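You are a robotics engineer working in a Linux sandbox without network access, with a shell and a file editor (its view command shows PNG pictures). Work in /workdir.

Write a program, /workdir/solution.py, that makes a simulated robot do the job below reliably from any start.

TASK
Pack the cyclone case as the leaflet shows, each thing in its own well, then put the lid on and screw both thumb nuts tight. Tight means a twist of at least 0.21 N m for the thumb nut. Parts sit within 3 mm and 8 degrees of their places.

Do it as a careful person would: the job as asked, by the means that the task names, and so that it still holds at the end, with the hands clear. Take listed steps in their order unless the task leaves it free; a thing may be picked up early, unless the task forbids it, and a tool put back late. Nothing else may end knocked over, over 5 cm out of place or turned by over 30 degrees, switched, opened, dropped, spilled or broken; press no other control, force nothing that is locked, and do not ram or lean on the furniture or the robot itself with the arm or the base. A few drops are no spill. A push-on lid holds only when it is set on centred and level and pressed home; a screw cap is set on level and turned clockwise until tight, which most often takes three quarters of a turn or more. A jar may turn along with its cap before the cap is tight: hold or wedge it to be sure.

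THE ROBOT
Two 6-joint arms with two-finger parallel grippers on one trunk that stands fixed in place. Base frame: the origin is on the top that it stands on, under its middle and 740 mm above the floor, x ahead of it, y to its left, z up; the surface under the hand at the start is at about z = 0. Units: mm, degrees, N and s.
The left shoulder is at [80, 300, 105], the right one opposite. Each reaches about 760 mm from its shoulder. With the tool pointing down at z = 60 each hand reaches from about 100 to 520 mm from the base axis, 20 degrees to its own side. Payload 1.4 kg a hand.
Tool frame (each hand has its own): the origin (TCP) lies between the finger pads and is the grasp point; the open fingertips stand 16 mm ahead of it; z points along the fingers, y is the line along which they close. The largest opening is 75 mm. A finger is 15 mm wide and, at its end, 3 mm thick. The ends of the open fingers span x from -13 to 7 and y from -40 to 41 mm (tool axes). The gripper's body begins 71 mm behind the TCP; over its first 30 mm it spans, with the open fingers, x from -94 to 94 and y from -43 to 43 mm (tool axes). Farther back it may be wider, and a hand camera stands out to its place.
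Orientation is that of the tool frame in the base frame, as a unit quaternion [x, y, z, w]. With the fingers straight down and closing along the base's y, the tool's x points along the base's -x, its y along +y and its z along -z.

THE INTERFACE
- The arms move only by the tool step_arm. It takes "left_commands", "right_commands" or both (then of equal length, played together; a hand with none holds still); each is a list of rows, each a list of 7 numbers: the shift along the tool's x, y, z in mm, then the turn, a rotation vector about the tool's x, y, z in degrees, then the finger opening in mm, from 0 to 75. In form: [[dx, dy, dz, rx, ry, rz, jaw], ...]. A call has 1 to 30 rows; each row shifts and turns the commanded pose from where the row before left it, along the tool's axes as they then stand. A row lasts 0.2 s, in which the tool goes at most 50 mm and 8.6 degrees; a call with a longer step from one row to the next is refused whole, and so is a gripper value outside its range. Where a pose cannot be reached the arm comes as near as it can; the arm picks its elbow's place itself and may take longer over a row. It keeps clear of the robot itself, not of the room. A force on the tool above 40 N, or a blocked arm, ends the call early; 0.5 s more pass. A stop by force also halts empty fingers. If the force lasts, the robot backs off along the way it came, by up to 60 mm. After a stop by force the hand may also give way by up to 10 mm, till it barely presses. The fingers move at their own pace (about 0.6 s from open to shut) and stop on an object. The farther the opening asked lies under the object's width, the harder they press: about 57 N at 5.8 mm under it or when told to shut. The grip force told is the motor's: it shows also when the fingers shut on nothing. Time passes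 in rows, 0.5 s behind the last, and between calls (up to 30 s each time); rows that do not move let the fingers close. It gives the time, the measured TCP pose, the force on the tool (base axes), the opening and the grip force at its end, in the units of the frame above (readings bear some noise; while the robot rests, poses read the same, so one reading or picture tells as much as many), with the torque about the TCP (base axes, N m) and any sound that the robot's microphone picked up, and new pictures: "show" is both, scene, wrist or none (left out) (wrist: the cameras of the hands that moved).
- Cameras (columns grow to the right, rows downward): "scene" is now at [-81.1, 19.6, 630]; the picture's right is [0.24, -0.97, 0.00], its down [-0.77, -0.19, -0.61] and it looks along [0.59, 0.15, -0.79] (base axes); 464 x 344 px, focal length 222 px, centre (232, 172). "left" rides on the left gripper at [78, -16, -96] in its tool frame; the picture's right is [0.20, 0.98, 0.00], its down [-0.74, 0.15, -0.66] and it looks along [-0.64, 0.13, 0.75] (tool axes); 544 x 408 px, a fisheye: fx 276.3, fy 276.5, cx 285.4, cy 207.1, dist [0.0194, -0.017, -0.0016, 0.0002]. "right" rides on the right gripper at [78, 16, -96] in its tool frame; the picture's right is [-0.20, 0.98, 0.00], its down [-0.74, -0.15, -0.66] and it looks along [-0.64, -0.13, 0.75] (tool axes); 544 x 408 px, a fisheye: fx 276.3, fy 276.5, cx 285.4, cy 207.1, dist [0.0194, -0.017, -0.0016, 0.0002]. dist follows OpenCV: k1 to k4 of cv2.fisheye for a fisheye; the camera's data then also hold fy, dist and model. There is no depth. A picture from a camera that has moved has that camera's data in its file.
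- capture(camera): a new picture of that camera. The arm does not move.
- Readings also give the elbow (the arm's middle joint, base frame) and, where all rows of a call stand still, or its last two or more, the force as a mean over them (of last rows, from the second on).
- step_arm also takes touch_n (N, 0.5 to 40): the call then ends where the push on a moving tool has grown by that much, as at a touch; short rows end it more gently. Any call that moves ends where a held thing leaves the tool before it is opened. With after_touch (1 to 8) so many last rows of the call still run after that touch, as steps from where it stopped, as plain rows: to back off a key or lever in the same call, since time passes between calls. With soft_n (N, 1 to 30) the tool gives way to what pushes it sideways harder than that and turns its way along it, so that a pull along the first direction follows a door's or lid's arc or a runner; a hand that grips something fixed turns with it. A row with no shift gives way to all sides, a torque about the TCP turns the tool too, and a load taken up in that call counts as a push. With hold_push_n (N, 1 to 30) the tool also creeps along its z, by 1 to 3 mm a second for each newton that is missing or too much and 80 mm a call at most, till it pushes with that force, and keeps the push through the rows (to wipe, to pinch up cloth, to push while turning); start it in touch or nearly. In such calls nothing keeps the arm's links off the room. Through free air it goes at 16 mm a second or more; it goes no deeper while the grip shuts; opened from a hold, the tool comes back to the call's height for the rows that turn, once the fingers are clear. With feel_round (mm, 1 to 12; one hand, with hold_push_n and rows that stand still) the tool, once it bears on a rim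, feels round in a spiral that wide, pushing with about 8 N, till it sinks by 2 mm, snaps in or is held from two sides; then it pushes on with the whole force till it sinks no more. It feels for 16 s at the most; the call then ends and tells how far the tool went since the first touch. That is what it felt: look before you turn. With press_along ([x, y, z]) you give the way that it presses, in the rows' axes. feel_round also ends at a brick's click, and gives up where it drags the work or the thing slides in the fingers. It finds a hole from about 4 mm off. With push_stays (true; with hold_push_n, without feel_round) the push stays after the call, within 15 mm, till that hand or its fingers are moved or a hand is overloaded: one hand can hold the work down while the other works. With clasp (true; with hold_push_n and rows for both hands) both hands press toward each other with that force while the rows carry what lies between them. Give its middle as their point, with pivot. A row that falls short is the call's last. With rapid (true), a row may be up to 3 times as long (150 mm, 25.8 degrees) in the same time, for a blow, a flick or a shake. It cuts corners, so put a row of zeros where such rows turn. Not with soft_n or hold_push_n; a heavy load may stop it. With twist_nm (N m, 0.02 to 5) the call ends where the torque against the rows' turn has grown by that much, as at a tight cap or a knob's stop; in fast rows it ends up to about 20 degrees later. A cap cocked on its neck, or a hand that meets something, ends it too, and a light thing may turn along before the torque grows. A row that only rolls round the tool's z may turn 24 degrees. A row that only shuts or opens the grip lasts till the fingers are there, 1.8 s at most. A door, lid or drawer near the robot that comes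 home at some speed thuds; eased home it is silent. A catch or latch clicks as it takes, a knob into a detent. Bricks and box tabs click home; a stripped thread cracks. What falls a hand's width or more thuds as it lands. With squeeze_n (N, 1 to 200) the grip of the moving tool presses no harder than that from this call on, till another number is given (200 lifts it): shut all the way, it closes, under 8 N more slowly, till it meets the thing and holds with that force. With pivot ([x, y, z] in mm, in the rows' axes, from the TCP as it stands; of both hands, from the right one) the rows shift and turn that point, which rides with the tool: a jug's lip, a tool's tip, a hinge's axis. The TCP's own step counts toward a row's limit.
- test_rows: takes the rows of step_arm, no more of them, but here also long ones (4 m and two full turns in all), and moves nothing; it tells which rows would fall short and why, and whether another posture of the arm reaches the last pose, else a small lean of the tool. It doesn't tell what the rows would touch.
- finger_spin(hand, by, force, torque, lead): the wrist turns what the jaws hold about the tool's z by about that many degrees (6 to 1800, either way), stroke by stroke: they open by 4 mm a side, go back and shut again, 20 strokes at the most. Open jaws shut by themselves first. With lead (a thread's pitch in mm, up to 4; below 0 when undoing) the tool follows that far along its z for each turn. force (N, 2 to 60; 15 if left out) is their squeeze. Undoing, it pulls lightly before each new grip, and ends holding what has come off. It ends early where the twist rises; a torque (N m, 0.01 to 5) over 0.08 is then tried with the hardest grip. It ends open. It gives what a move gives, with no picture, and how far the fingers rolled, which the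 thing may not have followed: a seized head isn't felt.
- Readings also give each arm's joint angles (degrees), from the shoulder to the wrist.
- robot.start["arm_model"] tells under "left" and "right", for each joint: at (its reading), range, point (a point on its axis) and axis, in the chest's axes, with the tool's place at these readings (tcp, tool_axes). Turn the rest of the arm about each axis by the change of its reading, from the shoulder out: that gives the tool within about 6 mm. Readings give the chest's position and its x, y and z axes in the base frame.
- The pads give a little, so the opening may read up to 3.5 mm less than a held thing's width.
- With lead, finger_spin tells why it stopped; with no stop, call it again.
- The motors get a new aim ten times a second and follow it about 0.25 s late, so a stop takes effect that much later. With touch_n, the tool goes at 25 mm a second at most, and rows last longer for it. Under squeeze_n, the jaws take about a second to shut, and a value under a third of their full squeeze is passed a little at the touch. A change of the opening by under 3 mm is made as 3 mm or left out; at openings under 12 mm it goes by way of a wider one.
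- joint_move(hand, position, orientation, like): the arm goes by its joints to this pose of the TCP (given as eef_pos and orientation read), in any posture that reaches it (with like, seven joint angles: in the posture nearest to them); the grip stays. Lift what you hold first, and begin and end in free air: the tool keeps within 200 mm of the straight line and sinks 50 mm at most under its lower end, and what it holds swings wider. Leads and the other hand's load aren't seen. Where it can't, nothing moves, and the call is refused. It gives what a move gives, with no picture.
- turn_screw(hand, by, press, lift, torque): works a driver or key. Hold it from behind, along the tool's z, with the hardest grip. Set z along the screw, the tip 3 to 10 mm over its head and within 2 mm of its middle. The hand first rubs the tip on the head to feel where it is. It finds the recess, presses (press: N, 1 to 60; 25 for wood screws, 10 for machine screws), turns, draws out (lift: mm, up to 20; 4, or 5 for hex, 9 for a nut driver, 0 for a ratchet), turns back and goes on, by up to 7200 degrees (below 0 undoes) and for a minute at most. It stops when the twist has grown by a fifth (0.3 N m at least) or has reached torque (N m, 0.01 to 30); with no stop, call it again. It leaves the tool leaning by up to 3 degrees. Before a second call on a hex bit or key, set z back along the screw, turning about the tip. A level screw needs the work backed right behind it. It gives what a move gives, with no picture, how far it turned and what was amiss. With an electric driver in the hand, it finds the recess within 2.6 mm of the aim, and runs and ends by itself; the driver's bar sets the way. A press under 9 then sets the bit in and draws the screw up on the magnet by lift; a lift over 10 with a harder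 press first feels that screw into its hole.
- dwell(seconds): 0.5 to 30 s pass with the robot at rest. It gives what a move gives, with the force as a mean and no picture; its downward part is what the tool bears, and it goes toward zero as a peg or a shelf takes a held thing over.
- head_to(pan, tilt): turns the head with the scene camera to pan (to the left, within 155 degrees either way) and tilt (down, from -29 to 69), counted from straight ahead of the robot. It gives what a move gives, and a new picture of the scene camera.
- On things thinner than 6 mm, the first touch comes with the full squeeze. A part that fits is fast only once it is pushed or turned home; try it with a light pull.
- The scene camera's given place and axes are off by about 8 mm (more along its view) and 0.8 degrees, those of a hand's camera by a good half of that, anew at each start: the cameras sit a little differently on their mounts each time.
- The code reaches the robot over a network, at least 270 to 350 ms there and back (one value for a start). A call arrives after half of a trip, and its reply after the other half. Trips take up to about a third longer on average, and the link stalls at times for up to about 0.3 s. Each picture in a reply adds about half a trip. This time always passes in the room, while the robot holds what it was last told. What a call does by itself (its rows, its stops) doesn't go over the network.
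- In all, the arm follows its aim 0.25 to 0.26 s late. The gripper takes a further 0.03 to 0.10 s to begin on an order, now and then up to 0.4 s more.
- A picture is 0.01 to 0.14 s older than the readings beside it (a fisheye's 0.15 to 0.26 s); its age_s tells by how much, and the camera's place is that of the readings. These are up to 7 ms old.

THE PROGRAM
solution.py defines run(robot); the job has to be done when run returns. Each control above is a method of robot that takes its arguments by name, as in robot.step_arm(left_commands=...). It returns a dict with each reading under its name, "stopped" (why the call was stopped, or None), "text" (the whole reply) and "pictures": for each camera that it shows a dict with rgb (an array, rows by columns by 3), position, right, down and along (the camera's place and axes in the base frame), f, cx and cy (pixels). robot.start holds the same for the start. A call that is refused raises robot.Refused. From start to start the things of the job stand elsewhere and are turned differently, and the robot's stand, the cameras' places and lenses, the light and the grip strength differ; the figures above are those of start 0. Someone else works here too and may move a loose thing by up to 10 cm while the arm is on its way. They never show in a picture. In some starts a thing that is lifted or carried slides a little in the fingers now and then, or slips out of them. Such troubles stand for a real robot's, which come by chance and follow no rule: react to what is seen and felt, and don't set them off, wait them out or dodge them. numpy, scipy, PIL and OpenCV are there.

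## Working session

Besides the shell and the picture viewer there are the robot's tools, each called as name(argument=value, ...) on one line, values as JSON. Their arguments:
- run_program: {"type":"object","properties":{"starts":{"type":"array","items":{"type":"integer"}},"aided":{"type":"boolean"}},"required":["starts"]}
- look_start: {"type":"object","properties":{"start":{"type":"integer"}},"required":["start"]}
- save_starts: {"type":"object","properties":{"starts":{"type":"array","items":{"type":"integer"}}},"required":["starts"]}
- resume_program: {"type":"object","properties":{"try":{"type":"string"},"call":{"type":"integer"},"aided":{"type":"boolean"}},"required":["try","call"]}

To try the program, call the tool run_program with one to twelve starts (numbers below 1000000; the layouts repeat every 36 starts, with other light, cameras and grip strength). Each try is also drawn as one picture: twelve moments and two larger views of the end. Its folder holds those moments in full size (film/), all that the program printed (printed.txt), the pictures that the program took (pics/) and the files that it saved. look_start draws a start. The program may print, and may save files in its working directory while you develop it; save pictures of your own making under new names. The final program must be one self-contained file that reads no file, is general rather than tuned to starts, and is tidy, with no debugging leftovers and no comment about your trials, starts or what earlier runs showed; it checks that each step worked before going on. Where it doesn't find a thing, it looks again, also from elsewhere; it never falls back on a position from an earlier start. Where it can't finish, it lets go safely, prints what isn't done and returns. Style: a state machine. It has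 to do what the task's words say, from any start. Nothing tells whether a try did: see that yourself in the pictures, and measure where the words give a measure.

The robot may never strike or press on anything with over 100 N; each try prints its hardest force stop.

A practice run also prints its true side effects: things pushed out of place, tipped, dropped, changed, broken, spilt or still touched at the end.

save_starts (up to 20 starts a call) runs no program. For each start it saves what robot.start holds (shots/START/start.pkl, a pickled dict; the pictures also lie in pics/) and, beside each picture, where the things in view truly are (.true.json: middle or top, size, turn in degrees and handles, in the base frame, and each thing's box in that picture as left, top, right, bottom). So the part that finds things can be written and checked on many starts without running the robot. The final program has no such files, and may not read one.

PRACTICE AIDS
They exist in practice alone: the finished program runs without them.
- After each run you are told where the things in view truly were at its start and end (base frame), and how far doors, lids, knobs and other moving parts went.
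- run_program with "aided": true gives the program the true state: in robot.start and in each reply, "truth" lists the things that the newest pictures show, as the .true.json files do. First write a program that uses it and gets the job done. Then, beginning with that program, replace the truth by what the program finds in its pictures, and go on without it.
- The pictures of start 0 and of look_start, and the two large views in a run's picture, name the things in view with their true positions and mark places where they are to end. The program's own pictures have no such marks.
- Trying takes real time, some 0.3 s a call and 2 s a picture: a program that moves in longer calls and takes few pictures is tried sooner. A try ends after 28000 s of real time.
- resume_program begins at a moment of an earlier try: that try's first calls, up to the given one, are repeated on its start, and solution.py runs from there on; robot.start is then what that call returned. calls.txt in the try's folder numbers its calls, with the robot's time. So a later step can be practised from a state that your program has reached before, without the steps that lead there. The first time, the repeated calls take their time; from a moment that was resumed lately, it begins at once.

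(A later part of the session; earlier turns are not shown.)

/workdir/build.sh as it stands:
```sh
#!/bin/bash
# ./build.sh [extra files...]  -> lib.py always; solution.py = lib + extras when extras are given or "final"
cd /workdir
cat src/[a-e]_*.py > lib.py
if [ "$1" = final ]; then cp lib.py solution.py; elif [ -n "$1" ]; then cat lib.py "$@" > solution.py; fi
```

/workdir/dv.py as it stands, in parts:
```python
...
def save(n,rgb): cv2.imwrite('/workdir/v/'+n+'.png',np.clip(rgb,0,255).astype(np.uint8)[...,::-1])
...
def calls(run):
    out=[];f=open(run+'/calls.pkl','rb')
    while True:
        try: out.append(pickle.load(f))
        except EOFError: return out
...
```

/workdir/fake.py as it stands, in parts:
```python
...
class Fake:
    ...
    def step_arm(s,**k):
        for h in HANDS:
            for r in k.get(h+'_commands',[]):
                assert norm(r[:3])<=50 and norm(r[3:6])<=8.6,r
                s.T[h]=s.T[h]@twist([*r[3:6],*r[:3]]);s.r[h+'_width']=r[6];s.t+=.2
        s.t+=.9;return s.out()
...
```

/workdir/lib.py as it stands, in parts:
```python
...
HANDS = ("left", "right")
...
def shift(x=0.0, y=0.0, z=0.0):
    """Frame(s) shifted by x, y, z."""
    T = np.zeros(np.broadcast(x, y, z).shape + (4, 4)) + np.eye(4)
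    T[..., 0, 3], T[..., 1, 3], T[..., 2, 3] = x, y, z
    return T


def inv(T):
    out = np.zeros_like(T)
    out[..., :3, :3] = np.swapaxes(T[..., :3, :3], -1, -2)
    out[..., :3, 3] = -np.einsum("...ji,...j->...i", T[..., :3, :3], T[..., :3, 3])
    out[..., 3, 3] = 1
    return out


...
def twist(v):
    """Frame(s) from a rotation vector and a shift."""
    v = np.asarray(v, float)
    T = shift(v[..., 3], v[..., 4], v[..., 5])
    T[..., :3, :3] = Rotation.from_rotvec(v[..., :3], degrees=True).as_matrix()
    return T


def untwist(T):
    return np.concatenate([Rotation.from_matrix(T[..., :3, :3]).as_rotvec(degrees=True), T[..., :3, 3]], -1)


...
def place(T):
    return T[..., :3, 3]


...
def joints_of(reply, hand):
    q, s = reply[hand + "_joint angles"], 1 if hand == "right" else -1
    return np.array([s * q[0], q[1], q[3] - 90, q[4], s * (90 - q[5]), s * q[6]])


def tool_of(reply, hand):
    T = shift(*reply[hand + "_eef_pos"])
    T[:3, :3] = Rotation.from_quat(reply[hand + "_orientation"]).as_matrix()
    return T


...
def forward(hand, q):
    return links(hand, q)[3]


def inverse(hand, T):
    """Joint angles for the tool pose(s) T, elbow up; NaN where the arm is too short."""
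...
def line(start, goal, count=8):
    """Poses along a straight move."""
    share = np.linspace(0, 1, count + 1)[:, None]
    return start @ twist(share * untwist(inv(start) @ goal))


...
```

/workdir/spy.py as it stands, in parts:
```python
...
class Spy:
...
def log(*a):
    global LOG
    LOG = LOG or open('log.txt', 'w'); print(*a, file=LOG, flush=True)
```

```bash
cd /workdir; cat > lag.py <<'E'
from dv import *
import sys
run,h,a,b=sys.argv[1],sys.argv[2],int(sys.argv[3]),int(sys.argv[4])
C=calls(run);T=tool_of(C[0][2],h);q0=inverse(h,T)
f=lambda v,p='%5.2f':' '.join(p%x for x in v)
for i,(n,k,r) in enumerate(C):
    rows=k.get(h+'_commands') if n=='step_arm' else None
    if not rows: continue
    a0=inverse(h,T)
    for x in rows: T=T@twist([*x[3:6],*x[:3]])
    q=inverse(h,tool_of(r,h));a1=inverse(h,T);M=tool_of(r,h)
    if a<=i<b: print('%3d n%2d'%(i,len(rows)),'dc',f(np.clip(a1-a0,-9.9,9.9),'%4.1f'),'|dq',f(np.clip(q-q0,-9.9,9.9),'%4.1f'),'|lag',f(a1-q,'%4.1f'),'|xyz',f(place(T)-place(M),'%4.1f'),r['stopped'] or '','OUT' if 'reach' in r['text'] else '')
    q0=q
E
python lag.py runs/012_start2 left 0 72
```

```text
  2 n14 dc -5.1 -9.9  9.9 -0.8 -9.9 -9.9 |dq -4.7 -9.9  9.9 -0.8 -9.9 -9.9 |lag -0.4 -0.5  0.0 -0.0 -0.4 -0.5 |xyz -1.9 -2.9  3.2  
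  3 n 1 dc  0.0  0.0  0.0  0.0  0.0  0.0 |dq -0.0 -0.1  0.2 -0.2  0.0 -0.1 |lag -0.4 -0.3 -0.1  0.2 -0.4 -0.5 |xyz -1.9 -2.9  3.1  
  4 n 3 dc  1.4  2.9  3.8 -0.4  9.9 -1.0 |dq  0.9  2.1  2.9  0.0  9.9 -0.8 |lag  0.1  0.5  0.8 -0.3  0.5 -0.6 |xyz -0.5  1.7 -6.8  
  5 n 1 dc  0.0  0.0  0.0  0.0  0.0  0.0 |dq  0.0 -0.1  0.1 -0.1 -0.1  0.0 |lag  0.1  0.6  0.7 -0.2  0.6 -0.7 |xyz -0.5  1.7 -6.8  
  6 n12 dc  9.9 -9.9  0.6  6.0  9.9  9.9 |dq  9.9 -9.9  2.3  5.2  9.9  9.9 |lag -1.0  0.4 -1.0  0.6  0.8 -0.6 |xyz  1.4 -0.4  2.7  
 12 n30 dc -9.9  9.9  9.9 -2.5  8.0  9.9 |dq -9.9  9.9  9.9 -2.0  8.5  9.9 |lag  0.3  0.4  0.1  0.1  0.3  0.9 |xyz  2.4  1.1 -1.2  
 13 n 1 dc  0.0  0.0  0.0  0.0  0.0  0.0 |dq  0.1  0.0 -0.0  0.1 -0.1  0.2 |lag  0.2  0.4  0.1  0.0  0.4  0.7 |xyz  2.2  0.7 -1.3  
 14 n 3 dc  6.2 -3.9  9.9 -9.7 -0.8  2.6 |dq  6.1 -3.2  9.9 -9.4 -0.1  3.0 |lag  0.3 -0.4  0.3 -0.3 -0.3  0.3 |xyz  0.4  0.8 -0.4  
 15 n 1 dc -1.6  2.6 -0.0 -0.2  0.7 -1.7 |dq -1.2  1.3  0.2 -0.4  0.2 -1.3 |lag -0.0  0.9  0.1 -0.1  0.3 -0.0 |xyz  0.5  0.4 -2.9  
 16 n 1 dc  0.0  0.0  0.0  0.0  0.0  0.0 |dq  0.0  0.0  0.0  0.0 -0.1  0.1 |lag -0.1  0.9  0.0 -0.1  0.4 -0.2 |xyz  0.7  0.2 -2.6  
 17 n 2 dc  1.1  0.7  5.7 -7.2 -0.8  1.1 |dq  0.5  0.9  5.8 -7.2  0.0  0.4 |lag  0.6  0.7 -0.1 -0.1 -0.4  0.5 |xyz  1.0  0.4 -2.5  
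 18 n 1 dc -0.9  0.1 -1.8  1.0  0.1 -1.3 |dq -0.4  0.1 -0.9  0.6 -0.2 -0.9 |lag  0.1  0.6 -1.0  0.3 -0.2  0.0 |xyz  1.2 -3.5  1.2  
 19 n 1 dc  0.0  0.0  0.0  0.0  0.0  0.0 |dq -0.2  0.0 -0.0  0.2 -0.0 -0.1 |lag  0.2  0.6 -1.0  0.1 -0.2  0.1 |xyz  1.9 -3.5  1.0  
 20 n 4 dc -0.2 -4.4 -9.9  9.9 -0.0 -0.1 |dq -0.0 -2.9 -9.9  9.9 -0.1  0.1 |lag  0.1 -0.8 -0.6  0.5 -0.1 -0.1 |xyz -0.1  0.5  4.9  
 21 n 1 dc  0.0  0.0  0.0  0.0  0.0  0.0 |dq -0.0  0.0 -0.0  0.0 -0.0 -0.0 |lag  0.1 -0.8 -0.5  0.5 -0.1 -0.1 |xyz -0.1  0.6  4.9  
 22 n 9 dc  9.9  9.9 -9.9  0.2  1.6  9.9 |dq  9.9  9.9 -9.9  1.3  0.5  9.9 |lag  0.0  0.2 -0.5 -0.6  1.0  0.4 |xyz  4.9  0.5  2.3  
 23 n 1 dc  0.0  0.0  0.0  0.0  0.0  0.0 |dq  0.1  0.0 -0.0  0.0 -0.0  0.0 |lag -0.1  0.2 -0.5 -0.6  1.0  0.3 |xyz  4.4 -0.5  2.3  
 24 n 2 dc -2.9  5.3 -1.3 -4.2  0.5 -9.4 |dq -2.9  4.6 -0.2 -4.6  0.4 -8.6 |lag -0.2  0.9 -1.5 -0.2  1.1 -0.5 |xyz  5.6 -1.7  1.9  
 25 n 1 dc  1.0 -1.6  0.0  1.7  0.3 -0.0 |dq  0.4  0.1 -0.3  1.5  0.2 -0.0 |lag  0.3 -0.8 -1.2  0.1  1.1 -0.5 |xyz  5.1  3.7 13.1  
 26 n 1 dc -0.7 -0.2  2.0 -1.6  0.1 -0.0 |dq -0.3 -0.0  0.3 -0.5  0.1 -0.4 |lag -0.1 -1.0  0.5 -1.0  1.1 -0.0 |xyz  3.0  1.2  7.1  
 27 n 1 dc  0.0  0.0  0.0  0.0  0.0  0.0 |dq -0.0 -0.0  0.0 -0.0  0.0 -0.0 |lag -0.1 -1.0  0.5 -0.9  1.1 -0.0 |xyz  3.1  1.2  7.1  
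 28 n 1 dc  0.8  0.1 -1.6 -0.0 -0.8 -0.1 |dq  0.5  0.1 -0.3 -0.3 -0.2  0.1 |lag  0.2 -1.0 -0.8 -0.7  0.6 -0.2 |xyz  6.0  0.5 13.0  
 29 n 1 dc -0.9 -0.2  1.7  1.2  0.7 -0.2 |dq -0.5 -0.3  0.6  0.6  0.2 -0.2 |lag -0.2 -0.9  0.3 -0.1  1.0 -0.2 |xyz  0.1  1.1  7.3  
 30 n 1 dc  0.7 -0.0 -1.8 -1.3 -0.8  0.0 |dq  0.3  0.1 -0.9 -0.4 -0.2  0.0 |lag  0.2 -1.1 -0.6 -1.0  0.4 -0.2 |xyz  6.0 -0.1 12.6  
 31 n 1 dc  0.0  0.0  0.0  0.0  0.0  0.0 |dq  0.0  0.0 -0.0  0.0 -0.0  0.0 |lag  0.2 -1.1 -0.6 -1.0  0.4 -0.2 |xyz  5.9 -0.2 12.5  
 32 n 1 dc  0.2  1.7 -0.2  1.5 -0.3  0.9 |dq  0.2  0.1 -0.0  0.4 -0.1  0.6 |lag  0.2  0.6 -0.7  0.1  0.3  0.1 |xyz  2.8  0.8 -0.5  
 33 n 1 dc -0.7 -0.0  0.0  0.2 -0.1 -1.2 |dq -0.3  0.3 -0.4  0.8 -0.1 -0.8 |lag -0.2  0.2 -0.3 -0.5  0.2 -0.3 |xyz  2.3 -2.5  0.2  
 34 n 1 dc  0.8 -1.8  1.9 -1.6  0.0  1.1 |dq  0.4 -0.5  1.5 -1.5 -0.1  0.5 |lag  0.3 -1.1  0.1 -0.7  0.3  0.3 |xyz  3.4  1.7  8.7  
 35 n 1 dc  0.0  0.0  0.0  0.0  0.0  0.0 |dq  0.0 -0.0  0.1 -0.0 -0.0  0.0 |lag  0.3 -1.0  0.0 -0.6  0.3  0.3 |xyz  3.4  1.5  8.7  
 36 n 1 dc  0.9  2.4 -2.2  1.6 -2.3  3.0 |dq  1.0  0.4 -0.5  0.6 -2.1  2.6 |lag  0.2  1.0 -1.7  0.4  0.1  0.6 |xyz  4.8 -1.0  0.6  
 37 n 1 dc  0.0  0.0  0.0  0.0  0.0  0.0 |dq  0.0 -0.0 -0.0  0.0 -0.0  0.0 |lag  0.1  1.0 -1.7  0.4  0.1  0.6 |xyz  4.8 -1.1  0.4  
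 38 n 2 dc -1.2  2.0 -0.3 -1.0  1.5 -1.3 |dq -0.5  1.9 -0.4 -0.5  0.3 -0.3 |lag -0.6  1.0 -1.6 -0.1  1.2 -0.4 |xyz  4.7 -4.0  0.8  
 39 n 1 dc  0.0  0.0  0.0  0.0  0.0  0.0 |dq  0.0 -0.0  0.0 -0.0  0.0  0.0 |lag -0.6  1.0 -1.6 -0.1  1.2 -0.4 |xyz  4.7 -4.0  0.9  
 40 n 5 dc -1.1 -5.5  9.9 -9.9  2.3  5.2 |dq -1.5 -5.0  9.9 -9.9  4.1  3.9 |lag -0.1  0.5  1.4 -2.0 -0.6  0.9 |xyz  0.6 -4.1 -10.6  
 41 n 1 dc  0.0  0.0  0.0  0.0  0.0  0.0 |dq -0.0  0.0 -0.0 -0.0  0.0 -0.0 |lag -0.1  0.5  1.4 -2.0 -0.6  0.9 |xyz  0.6 -4.0 -10.5  
 42 n 3 dc -0.2 -3.3  9.9 -9.9  0.1  1.5 |dq -0.4 -4.6  9.1 -8.6  2.0  1.3 |lag  0.0  1.9  2.8 -4.2 -2.5  1.1 |xyz -0.7 -7.3 -28.5  
 43 n 1 dc  0.0  0.0  0.0  0.0  0.0  0.0 |dq -0.0 -0.0  0.1 -0.1  0.1  0.0 |lag  0.1  1.9  2.7 -4.0 -2.6  1.1 |xyz -0.9 -7.4 -28.5  
 44 n 2 dc  0.0  0.0  0.0  0.0  0.0  0.0 |dq -0.0  1.1  1.2 -2.4 -1.3  0.5 |lag  0.1  0.8  1.4 -1.6 -1.3  0.5 |xyz -2.0 -2.2 -13.9  
 45 n 4 dc -0.0  1.4 -9.9  9.9 -1.2  0.5 |dq  0.1  1.6 -9.9  9.9 -1.9  0.6 |lag -0.1  0.6 -0.4  0.2 -0.6  0.5 |xyz -0.1 -2.5 -3.4  
 46 n 1 dc  0.0  0.0  0.0  0.0  0.0  0.0 |dq -0.0  0.2 -0.4  0.3 -0.1 -0.0 |lag -0.0  0.4 -0.1 -0.1 -0.5  0.5 |xyz -0.1 -2.0 -3.7  
 47 n19 dc -9.9  9.3 -9.9  9.9  3.9 -9.9 |dq -9.9  9.9 -9.9  9.9  3.1 -9.9 |lag -0.1 -0.3  1.9 -1.2  0.3 -0.2 |xyz  0.3 -0.1 -5.9  
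 48 n 1 dc  0.0  0.0  0.0  0.0  0.0  0.0 |dq -0.0  0.1 -0.1  0.1 -0.1  0.1 |lag -0.0 -0.3  2.0 -1.3  0.4 -0.3 |xyz  0.8  0.0 -5.7  
 49 n 3 dc -1.7 -9.9  9.9 -9.9  2.6 -1.7 |dq -1.6 -9.8  9.9 -9.9  2.6 -1.7 |lag -0.2 -1.5  2.0 -1.4  0.4 -0.3 |xyz -0.5  1.6  2.2  
 50 n 1 dc  1.0  4.2 -7.6  4.2 -0.9  1.2 |dq  0.8  2.4 -5.9  3.2 -0.5  0.7 |lag -0.0  0.3  0.4 -0.3 -0.0  0.2 |xyz -0.2  0.1 -3.9  
 51 n 1 dc  0.0  0.0  0.0  0.0  0.0  0.0 |dq -0.1  0.1 -0.3  0.2  0.1 -0.0 |lag  0.0  0.2  0.6 -0.5 -0.2  0.2 |xyz -0.1  0.4 -4.7  
 52 n 2 dc -1.4 -3.0  9.9 -9.3  1.2 -1.7 |dq -0.9 -1.5  9.9 -9.5  0.2 -0.7 |lag -0.5 -1.2  0.8 -0.4  0.8 -0.8 |xyz -1.9  0.3  5.6  
 53 n 1 dc  0.9  2.3 -4.0  2.6  0.1  0.8 |dq  0.2  0.2 -2.8  1.9  0.6  0.0 |lag  0.2  0.9 -0.5  0.3  0.3 -0.0 |xyz  2.5  0.5 -4.7  
 54 n 1 dc  0.0  0.0  0.0  0.0  0.0  0.0 |dq  0.2  0.3 -0.1  0.1  0.1  0.0 |lag  0.0  0.6 -0.3  0.3  0.3 -0.1 |xyz  1.0  0.3 -3.4  
 55 n 4 dc  0.2  3.1 -9.9  9.9  0.1  0.0 |dq  0.1  4.0 -9.9  9.9 -0.0  0.0 |lag  0.1 -0.3  0.3 -0.5  0.3 -0.0 |xyz  2.0 -0.5  1.2  
 56 n 1 dc  0.0  0.0  0.0  0.0  0.0  0.0 |dq  0.1 -0.2  0.2 -0.2  0.1 -0.0 |lag  0.0 -0.1  0.1 -0.3  0.3 -0.0 |xyz  1.3 -0.5  0.8  
 57 n12 dc  9.9 -9.9  9.9 -3.8  2.3 -9.9 |dq  9.9 -9.9  9.9 -3.5  2.1 -9.9 |lag -0.3  0.1  0.8 -0.6  0.5 -0.7 |xyz -0.3 -1.0 -4.0  
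 58 n 1 dc  0.0  0.0  0.0  0.0  0.0  0.0 |dq  0.1  0.3 -0.1  0.2 -0.0  0.0 |lag -0.4 -0.2  0.9 -0.7  0.5 -0.8 |xyz -0.5 -1.6 -2.6  
 59 n 3 dc -1.5  9.9 -9.9  6.7  0.7 -0.2 |dq -1.7  9.9 -9.9  7.7  0.4 -0.8 |lag -0.2 -1.4  2.4 -1.7  0.7 -0.2 |xyz -0.1  0.5  0.8  
 60 n 1 dc  1.9 -2.8  4.1 -2.7 -0.9  1.9 |dq  1.3 -1.7  4.8 -3.6 -0.2  1.3 |lag  0.3 -2.5  1.8 -0.8  0.1  0.5 |xyz -1.2  4.3 11.7  
 61 n 1 dc  0.0  2.2 -4.4  3.1 -0.2 -0.0 |dq  0.3  0.4 -2.8  2.5 -0.0  0.2 |lag  0.1 -0.7  0.1 -0.1 -0.0  0.3 |xyz  0.2  0.7  4.8  
 62 n 1 dc  0.0  0.0  0.0  0.0  0.0  0.0 |dq -0.0 -0.0 -0.0  0.0  0.0 -0.0 |lag  0.1 -0.7  0.2 -0.2 -0.0  0.3 |xyz  0.3  0.7  4.6  
 63 n 1 dc -1.2 -3.2  5.5 -3.5  1.0 -1.0 |dq -0.5 -1.1  4.0 -2.6  0.1 -0.5 |lag -0.6 -2.7  1.6 -1.1  0.9 -0.2 |xyz -1.8 -1.7 13.7  
 64 n 1 dc -0.0  1.8 -3.1  1.7  0.1  1.1 |dq -0.4 -0.1 -0.4  0.3  0.3  0.3 |lag -0.2 -0.9 -1.0  0.3  0.7  0.5 |xyz  1.5 -0.4 11.2  
 65 n 1 dc  1.0  0.3 -1.1  0.5 -0.8 -0.0 |dq  0.5  0.1 -2.1  1.0 -0.2  0.2 |lag  0.3 -0.6  0.0 -0.2  0.1  0.3 |xyz  1.5  2.1  5.0  
 66 n 1 dc  0.0  0.0  0.0  0.0  0.0  0.0 |dq -0.0  0.1 -0.2  0.2  0.1 -0.1 |lag  0.3 -0.7  0.2 -0.3  0.0  0.4 |xyz  1.5  1.9  5.1  
 67 n 1 dc -0.8 -2.1  4.1 -2.4  0.0  0.0 |dq -0.3 -1.1  3.8 -2.1  0.1  0.1 |lag -0.2 -1.8  0.5 -0.6 -0.0  0.3 |xyz -0.2 -1.2 11.4  
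 68 n 1 dc  0.9  2.5 -3.9  2.1 -0.2  0.1 |dq  0.3  0.5 -2.8  1.8 -0.2 -0.1 |lag  0.4  0.2 -0.6 -0.2 -0.1  0.5 |xyz  3.5  1.5  0.7  
 69 n 1 dc -0.0  0.5  2.0 -1.4 -0.1  0.2 |dq  0.1  0.1  2.1 -1.5 -0.1  0.2 |lag  0.3  0.6 -0.7 -0.1 -0.0  0.5 |xyz  3.3  0.9 -1.6  
 70 n 1 dc  0.0  0.0  0.0  0.0  0.0  0.0 |dq  0.1  0.0 -0.1  0.0 -0.0  0.1 |lag  0.2  0.6 -0.7 -0.1 -0.0  0.4 |xyz  2.8  0.2 -1.7  
 71 n 1 dc -0.8 -3.5  5.4 -4.9 -0.4  3.9 |dq -0.3 -1.9  3.8 -3.5 -0.3  3.7 |lag -0.3 -1.0  0.9 -1.5 -0.2  0.6 |xyz  0.9 -3.8  4.0  
```

```bash
cd /workdir; cat > x3.py <<'E'
def run(robot):
    rb=Spy(robot);T={h:tool_of(rb.start,h) for h in HANDS};rng=np.random.default_rng(1)
    def go(Q,n=None):
        P={h:np.linspace(inverse(h,T[h]),Q[h],1+(n or int(max(abs(Q[g]-inverse(g,T[g])).sum() for g in HANDS)/5)+1))[1:] for h in HANDS}
        for k in range(0,len(P['left']),30):
            rows={}
            for h in HANDS:
                rows[h+'_commands']=[]
                for q in P[h][k:k+30]:
                    G=forward(h,q);v=untwist(inv(T[h])@G);T[h]=G;rows[h+'_commands'].append([*map(float,v[3:]),*map(float,v[:3]),75.])
            rb.step_arm(**rows)
    m=np.array([-1,1,1,1,-1,-1])
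    for q in ([30,10,-10,70,0,0],[40,-15,25,60,20,60],[40,45,-45,55,-20,-60],[40,60,-62,45,10,20]):
        Q={'left':np.array(q,float),'right':np.array(q,float)*m};go(Q);c={h:Q[h].copy() for h in HANDS}
        d={h:rng.choice([-1,1],6) for h in HANDS}
        for i in range(36):
            for h in HANDS:
                e=Q[h]-c[h];d[h]=np.where((rng.random(6)<.15)|(e*d[h]>2),-d[h],d[h])
                Q[h]=Q[h]+d[h]*rng.choice([0,.2,.4,.8,1.3],6)
            go(Q,1)
    for h in HANDS:
        G=forward(h,np.array([30,10,-10,70,0,0])*(m if h=='right' else 1))
        r=rb.joint_move(hand=h,position=place(G).tolist(),orientation=Rotation.from_matrix(G[:3,:3]).as_quat().tolist());T[h]=G
        log(h,inverse(h,G)-inverse(h,tool_of(r,h)),r['t'],r['text'][:200])
    Q={h:inverse(h,T[h]) for h in HANDS}
    for s in (0,2,-2,2,-2): go({h:Q[h]+s for h in HANDS},2)
E
./build.sh spy.py x3.py; python fake.py 2 2>&1 | tail -2
```

```text
        ~~~~~~~^^^^^^^^^^^^
AttributeError: 'Fake' object has no attribute 'joint_move'
```

run_program(starts=[2,5])

```text
start 2: the program ran to its end; ended at 202 s after 158 calls; force stops 0; side effects: none; picture: runs/013_start2/film.png
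truly, at the start (base frame, mm): cyclone case middle [368.0, 85.0, 51.0], turned -135.0 degrees; large battery middle [230.0, -293.0, 31.0], turned 99.0 degrees; large battery middle [457.0, -19.0, 31.0], turned -28.0 degrees; large battery middle [186.0, 119.0, 31.0], turned 160.0 degrees; large battery middle [144.0, -164.0, 31.0], turned -14.0 degrees; tablet tube middle [339.0, 264.0, 33.0], turned -139.0 degrees; antiseptic flask middle [688.0, 221.0, 33.0], turned -5.0 degrees; pocket radio middle [114.0, 14.0, 31.0], turned -50.0 degrees; pocket torch middle [155.0, 50.0, 15.0], turned -45.0 degrees; flat sardine tin middle [583.0, 183.0, 30.0], turned -136.0 degrees; flat sardine tin middle [230.0, -74.0, 30.0], turned -135.0 degrees; storm candle middle [528.0, 215.0, 29.0], turned -93.0 degrees; storm candle middle [465.0, 282.0, 29.0], turned -24.0 degrees; storm candle middle [403.0, 336.0, 29.0], turned 147.0 degrees; storm matchbox middle [171.0, -45.0, 27.0], turned -127.0 degrees; bandage roll middle [287.0, -89.0, 27.0], turned 44.0 degrees
truly, at the end (base frame, mm): cyclone case middle [368.0, 85.0, 51.0], turned -135.0 degrees; large battery middle [230.0, -293.0, 31.0], turned 99.0 degrees; large battery middle [457.0, -19.0, 31.0], turned -28.0 degrees; large battery middle [186.0, 119.0, 31.0], turned 160.0 degrees; large battery middle [144.0, -164.0, 31.0], turned -14.0 degrees; tablet tube middle [339.0, 264.0, 33.0], turned -139.0 degrees; antiseptic flask middle [688.0, 221.0, 33.0], turned -5.0 degrees; pocket radio middle [114.0, 14.0, 31.0], turned -50.0 degrees; pocket torch middle [155.0, 50.0, 15.0], turned -45.0 degrees; flat sardine tin middle [583.0, 183.0, 30.0], turned -136.0 degrees; flat sardine tin middle [230.0, -74.0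, 30.0], turned -135.0 degrees; storm candle middle [528.0, 215.0, 29.0], turned -93.0 degrees; storm candle middle [465.0, 282.0, 29.0], turned -24.0 degrees; storm candle middle [403.0, 336.0, 29.0], turned 147.0 degrees; storm matchbox middle [171.0, -45.0, 27.0], turned -127.0 degrees; bandage roll middle [287.0, -89.0, 27.0], turned 44.0 degrees

start 5: the program ran to its end; ended at 207 s after 158 calls; force stops 0; side effects: none; picture: runs/013_start5/film.png
truly, at the start (base frame, mm): cyclone case middle [332.0, 49.0, 51.0], turned -135.0 degrees; large battery middle [179.0, -324.0, 31.0], turned 123.0 degrees; large battery middle [98.0, -55.0, 31.0], turned -129.0 degrees; large battery middle [56.0, -118.0, 31.0], turned -128.0 degrees; large battery middle [109.0, -175.0, 31.0], turned -71.0 degrees; tablet tube middle [450.0, 180.0, 33.0], turned -75.0 degrees; antiseptic flask middle [555.0, 90.0, 33.0], turned 105.0 degrees; pocket radio middle [187.0, 106.0, 31.0], turned 43.0 degrees; pocket torch middle [111.0, 12.0, 15.0], turned -49.0 degrees; flat sardine tin middle [534.0, 145.0, 30.0], turned -135.0 degrees; flat sardine tin middle [188.0, -124.0, 30.0], turned -136.0 degrees; storm candle middle [287.0, 229.0, 29.0], turned 1.0 degrees; storm candle middle [371.0, 259.0, 29.0], turned 16.0 degrees; storm candle middle [627.0, 165.0, 29.0], turned -33.0 degrees; storm matchbox middle [144.0, -104.0, 27.0], turned -119.0 degrees; bandage roll middle [153.0, -222.0, 27.0], turned -101.0 degrees
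truly, at the end (base frame, mm): cyclone case middle [332.0, 49.0, 51.0], turned -135.0 degrees; large battery middle [179.0, -324.0, 31.0], turned 123.0 degrees; large battery middle [98.0, -55.0, 31.0], turned -129.0 degrees; large battery middle [56.0, -118.0, 31.0], turned -128.0 degrees; large battery middle [109.0, -175.0, 31.0], turned -71.0 degrees; tablet tube middle [450.0, 180.0, 33.0], turned -75.0 degrees; antiseptic flask middle [555.0, 90.0, 33.0], turned 105.0 degrees; pocket radio middle [187.0, 106.0, 31.0], turned 43.0 degrees; pocket torch middle [111.0, 12.0, 15.0], turned -49.0 degrees; flat sardine tin middle [534.0, 145.0, 30.0], turned -135.0 degrees; flat sardine tin middle [188.0, -124.0, 30.0], turned -136.0 degrees; storm candle middle [287.0, 229.0, 29.0], turned 1.0 degrees; storm candle middle [371.0, 259.0, 29.0], turned 16.0 degrees; storm candle middle [627.0, 165.0, 29.0], turned -33.0 degrees; storm matchbox middle [144.0, -104.0, 27.0], turned -119.0 degrees; bandage roll middle [153.0, -222.0, 27.0], turned -101.0 degrees
```

```bash
cd /workdir; cat runs/013_start2/log.txt | head -3; cat > lag2.py <<'E'
from dv import *
W=150;im=np.full((4*W*2,6*W*2,3),255,np.uint8)
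for ri,run in enumerate(['runs/013_start2','runs/013_start5']):
  C=calls(run)
  for hi,h in enumerate(HANDS):
    T=tool_of(C[0][2],h);S=[];cur=[]
    for n,k,r in C[1:]:
        if n!='step_arm':
            if k['hand']==h: T=shift(*k['position']);T[:3,:3]=Rotation.from_quat(k['orientation']).as_matrix()
            continue
        rows=k[h+'_commands']
        for x in rows: T=T@twist([*x[3:6],*x[:3]])
        if len(rows)>1: cur=[];S.append(cur)
        cur.append((inverse(h,T),inverse(h,tool_of(r,h)),joints_of(r,h)))
    print(run,h,'after resync',[np.round(s[0][0]-s[0][1],1) for s in S[-3:]])
    S=[np.array(s) for s in S if len(s)>20]
    for pi,s in enumerate(S):
        print('  read-IK',(s[:,2]-s[:,1]).mean(0))
        for j in range(6):
            o=np.array([(j*2+hi)*W+W/2,(pi*2+ri)*W+W/2]);c=s[0,0,j]
            p=np.c_[s[:,0,j]-c,-(s[:,0,j]-s[:,1,j])*2]*20+o
            cv2.rectangle(im,tuple(np.int32(o-W/2)),tuple(np.int32(o+W/2)),(200,200,200));cv2.line(im,tuple(np.int32(o-(W/2,0))),tuple(np.int32(o+(W/2,0))),(150,150,255))
            for y in(-40,40): cv2.line(im,tuple(np.int32(o+(-W/2,y))),tuple(np.int32(o+(W/2,y))),(220,220,255))
            cv2.polylines(im,[np.int32(p)],False,(200*hi,0,0),1,cv2.LINE_AA)
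save('lag',im)
E
python lag2.py
```

```text
left [-0.12  0.38 -0.46  1.46 -0.4  -0.34] 193.9 t: 193.9
left_eef_pos: [367.1, 479.8, 185.1]
left_orientation: [-0.253, 0.949, 0.052, 0.178]
runs/013_start2 left after resync [array([-0.7, -0.7, -0.6, -0.2, -0.1, -1. ]), array([-0.1, -0. ,  1.4, -0.1,  0.7,  0. ]), array([-0.1, -1.6,  0.3, -0.4, -0.4, -0.3])]
  read-IK [ 0.    0.    0.01 -0.   -0.    0.01]
  read-IK [ 0.01 -0.01  0.02 -0.02 -0.01  0.01]
  read-IK [-0.01 -0.01  0.02  0.    0.   -0.  ]
  read-IK [ 0.01  0.1  -0.2   0.09 -0.02 -0.  ]
runs/013_start2 right after resync [array([-0.3, -0.9, -0.6, -0.2, -0.5, -0.6]), array([0.2, 0.4, 0.2, 0.8, 0.5, 0.2]), array([-0.6, -0.9,  0.3, -1.1, -0.4, -0.5])]
  read-IK [ 0.01 -0.01  0.04 -0.03 -0.   -0.01]
  read-IK [ 0.   -0.01  0.01 -0.02  0.   -0.01]
  read-IK [ 0.01 -0.02  0.04 -0.03 -0.02  0.01]
  read-IK [-0.    0.   -0.01  0.01  0.02 -0.01]
runs/013_start5 left after resync [array([-0.1, -0.7, -0.6, -0.6, -0.5, -0.2]), array([0.2, 0.8, 0.2, 0.4, 0.4, 0.4]), array([-0.2, -0.2, -0.9, -0.3, -0.3, -0.4])]
  read-IK [-0.   -0.02  0.03 -0.03  0.01 -0.  ]
  read-IK [ 0.01 -0.    0.01 -0.02  0.01 -0.  ]
  read-IK [-0.01 -0.    0.02 -0.03  0.    0.  ]
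  read-IK [ 0.    0.08 -0.15  0.07  0.   -0.01]
runs/013_start5 right after resync [array([-0.3, -0.4, -0.9, -0.3, -0.6, -0.5]), array([0.1, 0.7, 0.2, 0.4, 0.7, 0.5]), array([-0.4, -0.5, -0.7, -0.5, -0.3, -0.5])]
  read-IK [-0.01 -0.01  0.01 -0.03  0.   -0.  ]
  read-IK [-0.    0.   -0.01 -0.01  0.01 -0.  ]
  read-IK [ 0.01  0.01  0.02 -0.01 -0.   -0.02]
  read-IK [ 0.    0.02 -0.03  0.01  0.01 -0.01]
```

View /workdir/v/lag.png

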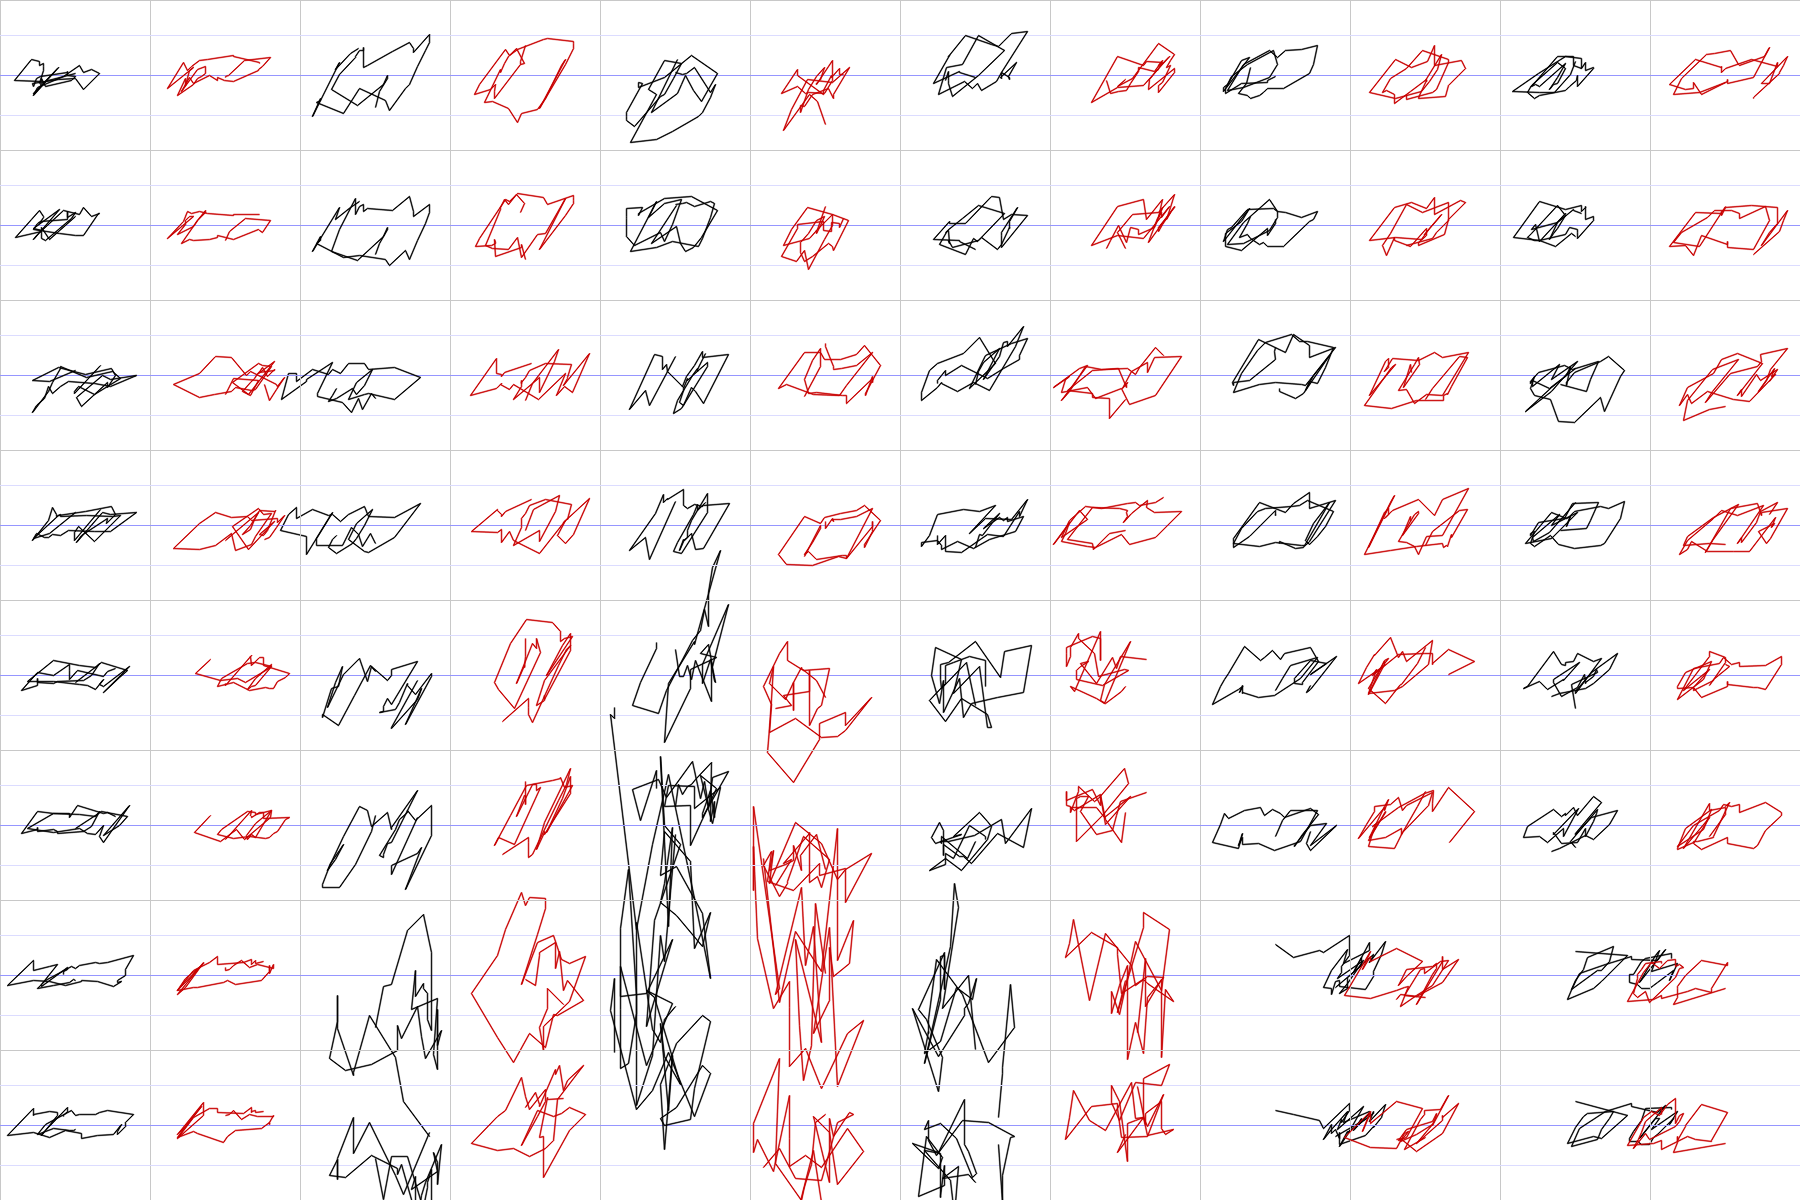

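```bash
cd /workdir; python lag.py runs/013_start5 left 84 104; echo; python lag.py runs/013_start5 left 116 140
```

```text
 84 n 1 dc -0.2  0.4 -0.0  1.3 -0.8  0.0 |dq -0.3  0.1  1.5  0.9 -0.8  0.0 |lag -0.3 -0.6  0.1  0.1 -0.5 -0.2 |xyz  1.0 -4.4  5.9  
 85 n 1 dc  0.2  0.2  0.2  0.2 -0.0  0.0 |dq -0.1  0.0 -0.3  0.8 -0.0 -0.1 |lag -0.0 -0.5  0.6 -0.5 -0.5 -0.1 |xyz  0.4 -1.4  2.5  
 86 n 1 dc -0.4 -0.4 -0.0  1.3  0.0 -0.4 |dq -0.2 -0.0  0.4  0.4 -0.1 -0.1 |lag -0.2 -0.9  0.2  0.4 -0.3 -0.4 |xyz -0.3 -4.6  6.7  
 87 n 1 dc -0.4 -0.4 -0.2 -0.4  0.0 -0.8 |dq -0.4 -0.1 -0.9  0.6 -0.0 -0.8 |lag -0.2 -1.1  0.9 -0.6 -0.3 -0.5 |xyz  0.6 -3.3  7.0  
 88 n 1 dc -0.4  0.8 -0.4 -1.3 -0.2 -0.4 |dq -0.5 -0.1  0.2 -1.6 -0.0 -0.7 |lag -0.1 -0.3  0.3 -0.2 -0.5 -0.2 |xyz  0.8 -2.2  2.1  
 89 n 1 dc -1.3  0.8 -0.0 -1.3  0.2  0.0 |dq -1.2  0.1  0.1 -0.6 -0.1  0.1 |lag -0.2  0.5  0.2 -1.0 -0.2 -0.2 |xyz  3.7 -0.1 -3.2  
 90 n 1 dc -1.3  0.4  1.3 -0.4 -0.2  1.3 |dq -1.4  0.5  0.2 -0.6  0.2  0.7 |lag -0.1  0.4  1.3 -0.8 -0.6  0.4 |xyz  0.4 -2.3 -9.3  
 91 n 1 dc  1.3  0.2 -0.8 -0.2 -1.3 -0.8 |dq  0.9  0.6 -0.7 -0.2 -1.5 -0.1 |lag  0.3 -0.0  1.2 -0.8 -0.4 -0.3 |xyz -1.0  1.2 -4.7  
 92 n 1 dc  1.3  0.8 -0.2 -0.8  0.4 -0.0 |dq  1.3  0.4  0.6 -1.1 -0.0 -0.2 |lag  0.3  0.3  0.4 -0.5  0.0 -0.1 |xyz -0.7  2.9 -4.7  
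 93 n 1 dc  0.8  0.2 -0.4  0.0  0.2 -0.8 |dq  0.9  0.6 -1.2  0.3 -0.1 -0.5 |lag  0.2 -0.1  1.2 -0.8  0.3 -0.4 |xyz -1.4  2.3 -5.4  
 94 n 1 dc  0.2 -0.0  0.8 -0.0  0.2 -0.4 |dq  0.1 -0.1  1.1 -0.6  0.3 -0.6 |lag  0.3 -0.1  0.9 -0.1  0.2 -0.3 |xyz -3.0  2.0 -4.8  
 95 n 1 dc -0.4  1.3 -1.3 -0.2  0.8 -0.8 |dq -0.0  0.4  0.1 -0.4  0.6 -0.8 |lag -0.0  0.9 -0.5  0.1  0.4 -0.3 |xyz  1.3  1.7 -5.7  
 96 n 1 dc -0.4 -1.3  0.0 -0.4  0.8  0.2 |dq -0.3  0.0 -1.0 -0.0  0.7 -0.1 |lag -0.2 -0.4  0.5 -0.3  0.4 -0.0 |xyz  0.1 -0.7  1.1  
 97 n 1 dc -1.3 -0.2 -1.3  0.2  0.2  1.3 |dq -1.3 -0.2 -1.3  0.3  0.4  0.9 |lag -0.2 -0.5  0.5 -0.5  0.2  0.4 |xyz  0.6 -1.3  1.9  
 98 n 1 dc  0.0 -0.2  0.2  1.3  0.4  0.4 |dq -0.0  0.1 -0.3  1.1  0.3  0.6 |lag -0.2 -0.7  1.0 -0.2  0.4  0.2 |xyz -1.4 -1.8  0.6  
 99 n 1 dc -0.2  0.0  1.3 -0.4  0.4  0.2 |dq -0.3  0.1  1.3 -0.3  0.5  0.1 |lag -0.1 -0.8  1.0 -0.3  0.3  0.3 |xyz -1.4 -1.5  1.7  
100 n 1 dc -0.8 -0.2  0.0  1.3  0.2  0.0 |dq -0.8 -0.2  0.5  0.7  0.3  0.1 |lag -0.2 -0.8  0.4  0.3  0.2  0.2 |xyz -1.6 -2.5  3.7  
101 n 1 dc  0.0  0.8  1.3  0.4  1.3  0.4 |dq -0.0  0.1  0.8  0.6  1.1  0.2 |lag -0.1 -0.1  0.9  0.1  0.4  0.4 |xyz -2.2 -2.1 -5.5  
102 n 1 dc  0.0  0.2 -0.4  0.2  0.4  0.2 |dq -0.1 -0.0  0.5  0.3  0.5  0.4 |lag -0.1  0.1  0.0 -0.0  0.3  0.2 |xyz  0.1  0.1 -1.7  
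103 n 1 dc  0.0  0.4 -0.2 -0.2 -0.8  0.8 |dq  0.0  0.2 -0.6  0.1 -0.3  0.3 |lag -0.1  0.3  0.4 -0.4 -0.2  0.7 |xyz  0.6 -1.3 -4.7  

116 n 1 dc -0.2  0.4 -0.2 -1.3  1.3 -1.3 |dq -0.2 -0.7  0.4 -1.2  1.5 -0.7 |lag -0.1 -0.8  2.1 -1.3  0.1 -0.3 |xyz  0.9 -1.1 -2.2  
117 n 1 dc -0.8  0.8 -0.4  0.8  0.2 -0.4 |dq -0.8  0.8 -0.7  0.5  0.4 -0.4 |lag -0.1 -0.8  2.4 -1.0 -0.1 -0.3 |xyz -0.2 -2.1 -5.0  
118 n 1 dc -0.8  0.8 -0.8 -0.2  1.3 -1.3 |dq -0.7  2.1 -3.5  1.0  0.7 -1.1 |lag -0.2 -2.1  5.1 -2.3  0.5 -0.5 |xyz -1.5 -3.1 -5.4  
119 n 1 dc  0.4  0.4 -0.0 -0.2  0.0  0.4 |dq  0.1  1.0  2.3 -1.1  0.2  0.0 |lag  0.0 -2.7  2.8 -1.4  0.4 -0.1 |xyz -1.8  0.1 14.3  
120 n 1 dc  1.3  0.0 -0.4 -1.3 -0.4  0.4 |dq  1.0 -1.6  0.9 -2.0 -0.1  0.1 |lag  0.4 -1.1  1.5 -0.6  0.1  0.2 |xyz -3.9  2.4  3.4  
121 n 1 dc  0.2 -0.2 -0.4  0.8  0.0  0.2 |dq  0.3  0.1 -0.3  0.9 -0.1  0.1 |lag  0.2 -1.4  1.4 -0.7  0.1  0.3 |xyz -2.8  1.9  8.1  
122 n 1 dc  0.2 -0.0  0.0 -0.0 -0.2  1.3 |dq  0.2  0.1 -1.5  1.1  0.1  1.2 |lag  0.3 -1.6  2.9 -1.8 -0.1  0.3 |xyz -2.0  2.1  2.1  
123 n 1 dc  0.8 -0.2  0.0 -0.0  1.3 -0.2 |dq  0.8  0.3 -1.1 -0.0  0.7 -0.0 |lag  0.3 -2.1  4.0 -1.8  0.5  0.2 |xyz -5.0  1.4  0.4  
124 n 1 dc  0.2  0.0  1.3  0.2 -0.8 -0.4 |dq  0.2 -0.1  3.8 -0.5 -0.1 -0.1 |lag  0.3 -2.0  1.5 -1.0 -0.2 -0.1 |xyz -1.6  2.2 13.8  
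125 n 1 dc  0.4 -0.4  1.3  0.0 -0.4 -0.2 |dq  0.3 -0.1 -0.2  0.3 -0.1  0.0 |lag  0.4 -2.3  3.0 -1.4 -0.5 -0.4 |xyz -3.0  0.4  7.7  
126 n 1 dc  1.3 -0.0 -1.3 -0.0  0.4 -1.3 |dq  1.4 -1.0 -1.6  0.2  0.0 -1.1 |lag  0.3 -1.3  3.4 -1.5 -0.2 -0.5 |xyz -3.0 -0.0 -5.1  
127 n 1 dc -0.4 -0.2  0.4 -1.3  0.0  0.4 |dq -0.2  0.1  0.6 -1.0  0.0 -0.0 |lag  0.1 -1.6  3.2 -1.8 -0.2 -0.1 |xyz -0.7 -0.5  0.5  
128 n 1 dc -0.0  1.3  1.3  0.4  1.3  1.3 |dq  0.1  0.8  3.5 -1.1  0.8  0.9 |lag -0.0 -1.2  1.0 -0.3  0.3  0.3 |xyz -1.3 -0.4  6.7  
129 n 1 dc -0.4 -0.2 -0.8  0.8 -0.0  1.3 |dq -0.2 -0.7 -1.5  1.3 -0.1  1.1 |lag -0.2 -0.7  1.7 -0.8  0.3  0.5 |xyz  0.1 -1.7 -1.6  
130 n 1 dc -0.0  0.2 -0.2 -0.2 -0.2 -0.0 |dq -0.1  0.5 -1.0  0.1  0.1  0.1 |lag -0.2 -0.9  2.5 -1.1  0.1  0.5 |xyz -0.5 -2.0 -3.9  
131 n 1 dc  0.2  0.0  0.4 -1.3  0.8  1.3 |dq  0.0  0.4  2.6 -1.9  0.4  1.4 |lag  0.0 -1.4  0.4 -0.5  0.5  0.3 |xyz -0.5  1.7 14.1  
132 n 1 dc -0.4 -0.0  0.2  1.3 -0.2  0.4 |dq -0.2  0.1 -1.2  1.5  0.1  0.2 |lag -0.2 -1.5  1.7 -0.7  0.2  0.5 |xyz  0.2 -2.0  6.4  
133 n 1 dc -0.8  0.2 -0.4  1.3 -0.4 -1.3 |dq -0.8 -0.8  1.9 -0.0 -0.1 -0.5 |lag -0.3 -0.5 -0.6  0.6 -0.1 -0.3 |xyz  2.1 -2.6  7.7  
134 n 1 dc -0.8 -0.8 -0.2  0.0 -0.0  0.8 |dq -0.7  0.2 -1.8  1.1 -0.0  0.3 |lag -0.3 -1.4  1.0 -0.5 -0.0  0.2 |xyz  2.4 -2.8 10.0  
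135 n 1 dc  0.0 -0.2  0.8  0.2 -0.4  0.2 |dq -0.1  0.1 -0.2  0.4 -0.2  0.2 |lag -0.2 -1.8  2.0 -0.7 -0.3  0.2 |xyz  0.5 -3.3  6.7  
136 n 1 dc -0.8 -0.2  1.3  0.4 -1.3 -0.4 |dq -0.9  0.4  0.6  0.9 -1.1 -0.1 |lag -0.1 -2.4  2.7 -1.2 -0.5 -0.1 |xyz  0.9 -3.1  9.8  
137 n 1 dc -0.8 -0.8  0.4 -0.2  0.0  1.3 |dq -0.6 -2.2  0.6 -0.1 -0.3  0.9 |lag -0.3 -1.0  2.6 -1.3 -0.2  0.3 |xyz  1.5 -3.5 -3.4  
138 n 1 dc -0.8 -0.2 -0.8 -0.8  0.0 -0.4 |dq -0.9  0.0  0.9 -1.8  0.2 -0.1 |lag -0.2 -1.2  0.9 -0.3 -0.3  0.0 |xyz  1.4 -2.6  7.7  
139 n 1 dc -1.3  0.0 -0.2 -0.8 -0.2  0.2 |dq -1.2 -0.1  0.6 -1.2 -0.4  0.0 |lag -0.3 -1.1  0.1  0.0 -0.1  0.2 |xyz  1.8 -2.5 10.6  
```

```bash
cd /workdir; python - <<'E'
from dv import *
C=calls('runs/012_start2')
for i,(n,k,r) in enumerate(C):
    if r.get('stopped') or i>=144: print(i,r['t'],r['stopped'],r['right_eef_pos'],r['right_contact_force'],r['right_joint angles'],[np.round(x,1).tolist() for x in k.get('right_commands',[])][:4])
print(C[146][2]['text'][-700:])
E
ls runs/012_start2/pics | tail -8
```

```text
79 140.1 stopped in row 1 (left hand): the force on the tool passed its limit at 40 N (the readings are from after the stop); the commanded pose is now the measured one [140.1, -494.5, 246.1] [0.7, -1.1, 0.4] [-70.6, -20.1, 0.0, 93.2, 81.4, 86.0, -1.0] []
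90 160.3 stopped in row 4 (left hand): the held thing left the tool; the commanded pose is now the measured one [140.0, -494.5, 246.2] [-0.6, 0.2, 0.4] [-70.6, -20.1, 0.0, 93.2, 81.4, 86.0, -1.1] []
144 240.2 None [396.5, 19.1, 74.2] [-3.8, -4.2, 5.2] [42.2, 42.7, 0.0, 56.8, 67.6, 91.0, 17.7] [[-3.3, -0.0, 12.9, 0.7, 0.3, -1.7, 0.0], [0.8, 0.1, 6.9, 0.2, 0.5, -1.7, 0.0]]
145 241.3 None [396.4, 19.1, 74.1] [-4.7, -4.8, 4.2] [42.2, 42.7, 0.0, 56.8, 67.6, 91.0, 17.7] [[0.0, 0.0, 0.0, 0.0, 0.0, 0.0, 0.0]]
146 243.2 None [398.0, 19.6, 59.6] [0.1, -1.0, 1.6] [42.3, 44.9, 0.0, 56.3, 67.3, 91.4, 17.7] [[0.0, 0.0, 0.0, 0.0, 0.0, 0.0, 41.0], [0.0, 0.0, 0.0, 0.0, 0.0, 0.0, 41.0]]
147 244.2 None [398.0, 19.6, 59.6] [0.2, -1.5, 1.8] [42.3, 44.9, 0.0, 56.3, 67.3, 91.4, 17.7] [[0.0, 0.0, 0.0, 0.0, 0.0, 0.0, 41.0]]
.04]
left_width: 41.2
left_finger_force: 0.0
left_joint angles: [-70.6, -23.2, 0.0, 99.0, 80.6, 91.6, 6.6]
left_elbow: [32.0, 220.9, 348.0]
right_eef_pos: [398.0, 19.6, 59.6]
right_orientation: [-0.21, 0.972, 0.04, 0.093]
right_contact_force: [0.1, -1.0, 1.6]
right_mean force: [-1.89, -2.44, 1.44]
right_moment: [0.02, 0.13, -0.04]
right_width: 41.2
right_finger_force: 0.0
right_joint angles: [42.3, 44.9, 0.0, 56.3, 67.3, 91.4, 17.7]
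right_elbow: [212.9, -161.0, 292.0]
right joints allow a turn about the tool's z of: [100.0, -140.0]
chest position: [0.1, 0.0, 104.9]
chest axes: [[1.0, 0.0, 0.0], [0.0, 1.0, 0.0], [0.0, 0.0, 1.0]]
head pan, tilt: [1.2, 58.1]
stops so far: 1, the hardest at 40 N
171_right.json
171_right.png
173_right.json
173_right.png
175_right.json
175_right.png
177_right.json
177_right.png
```

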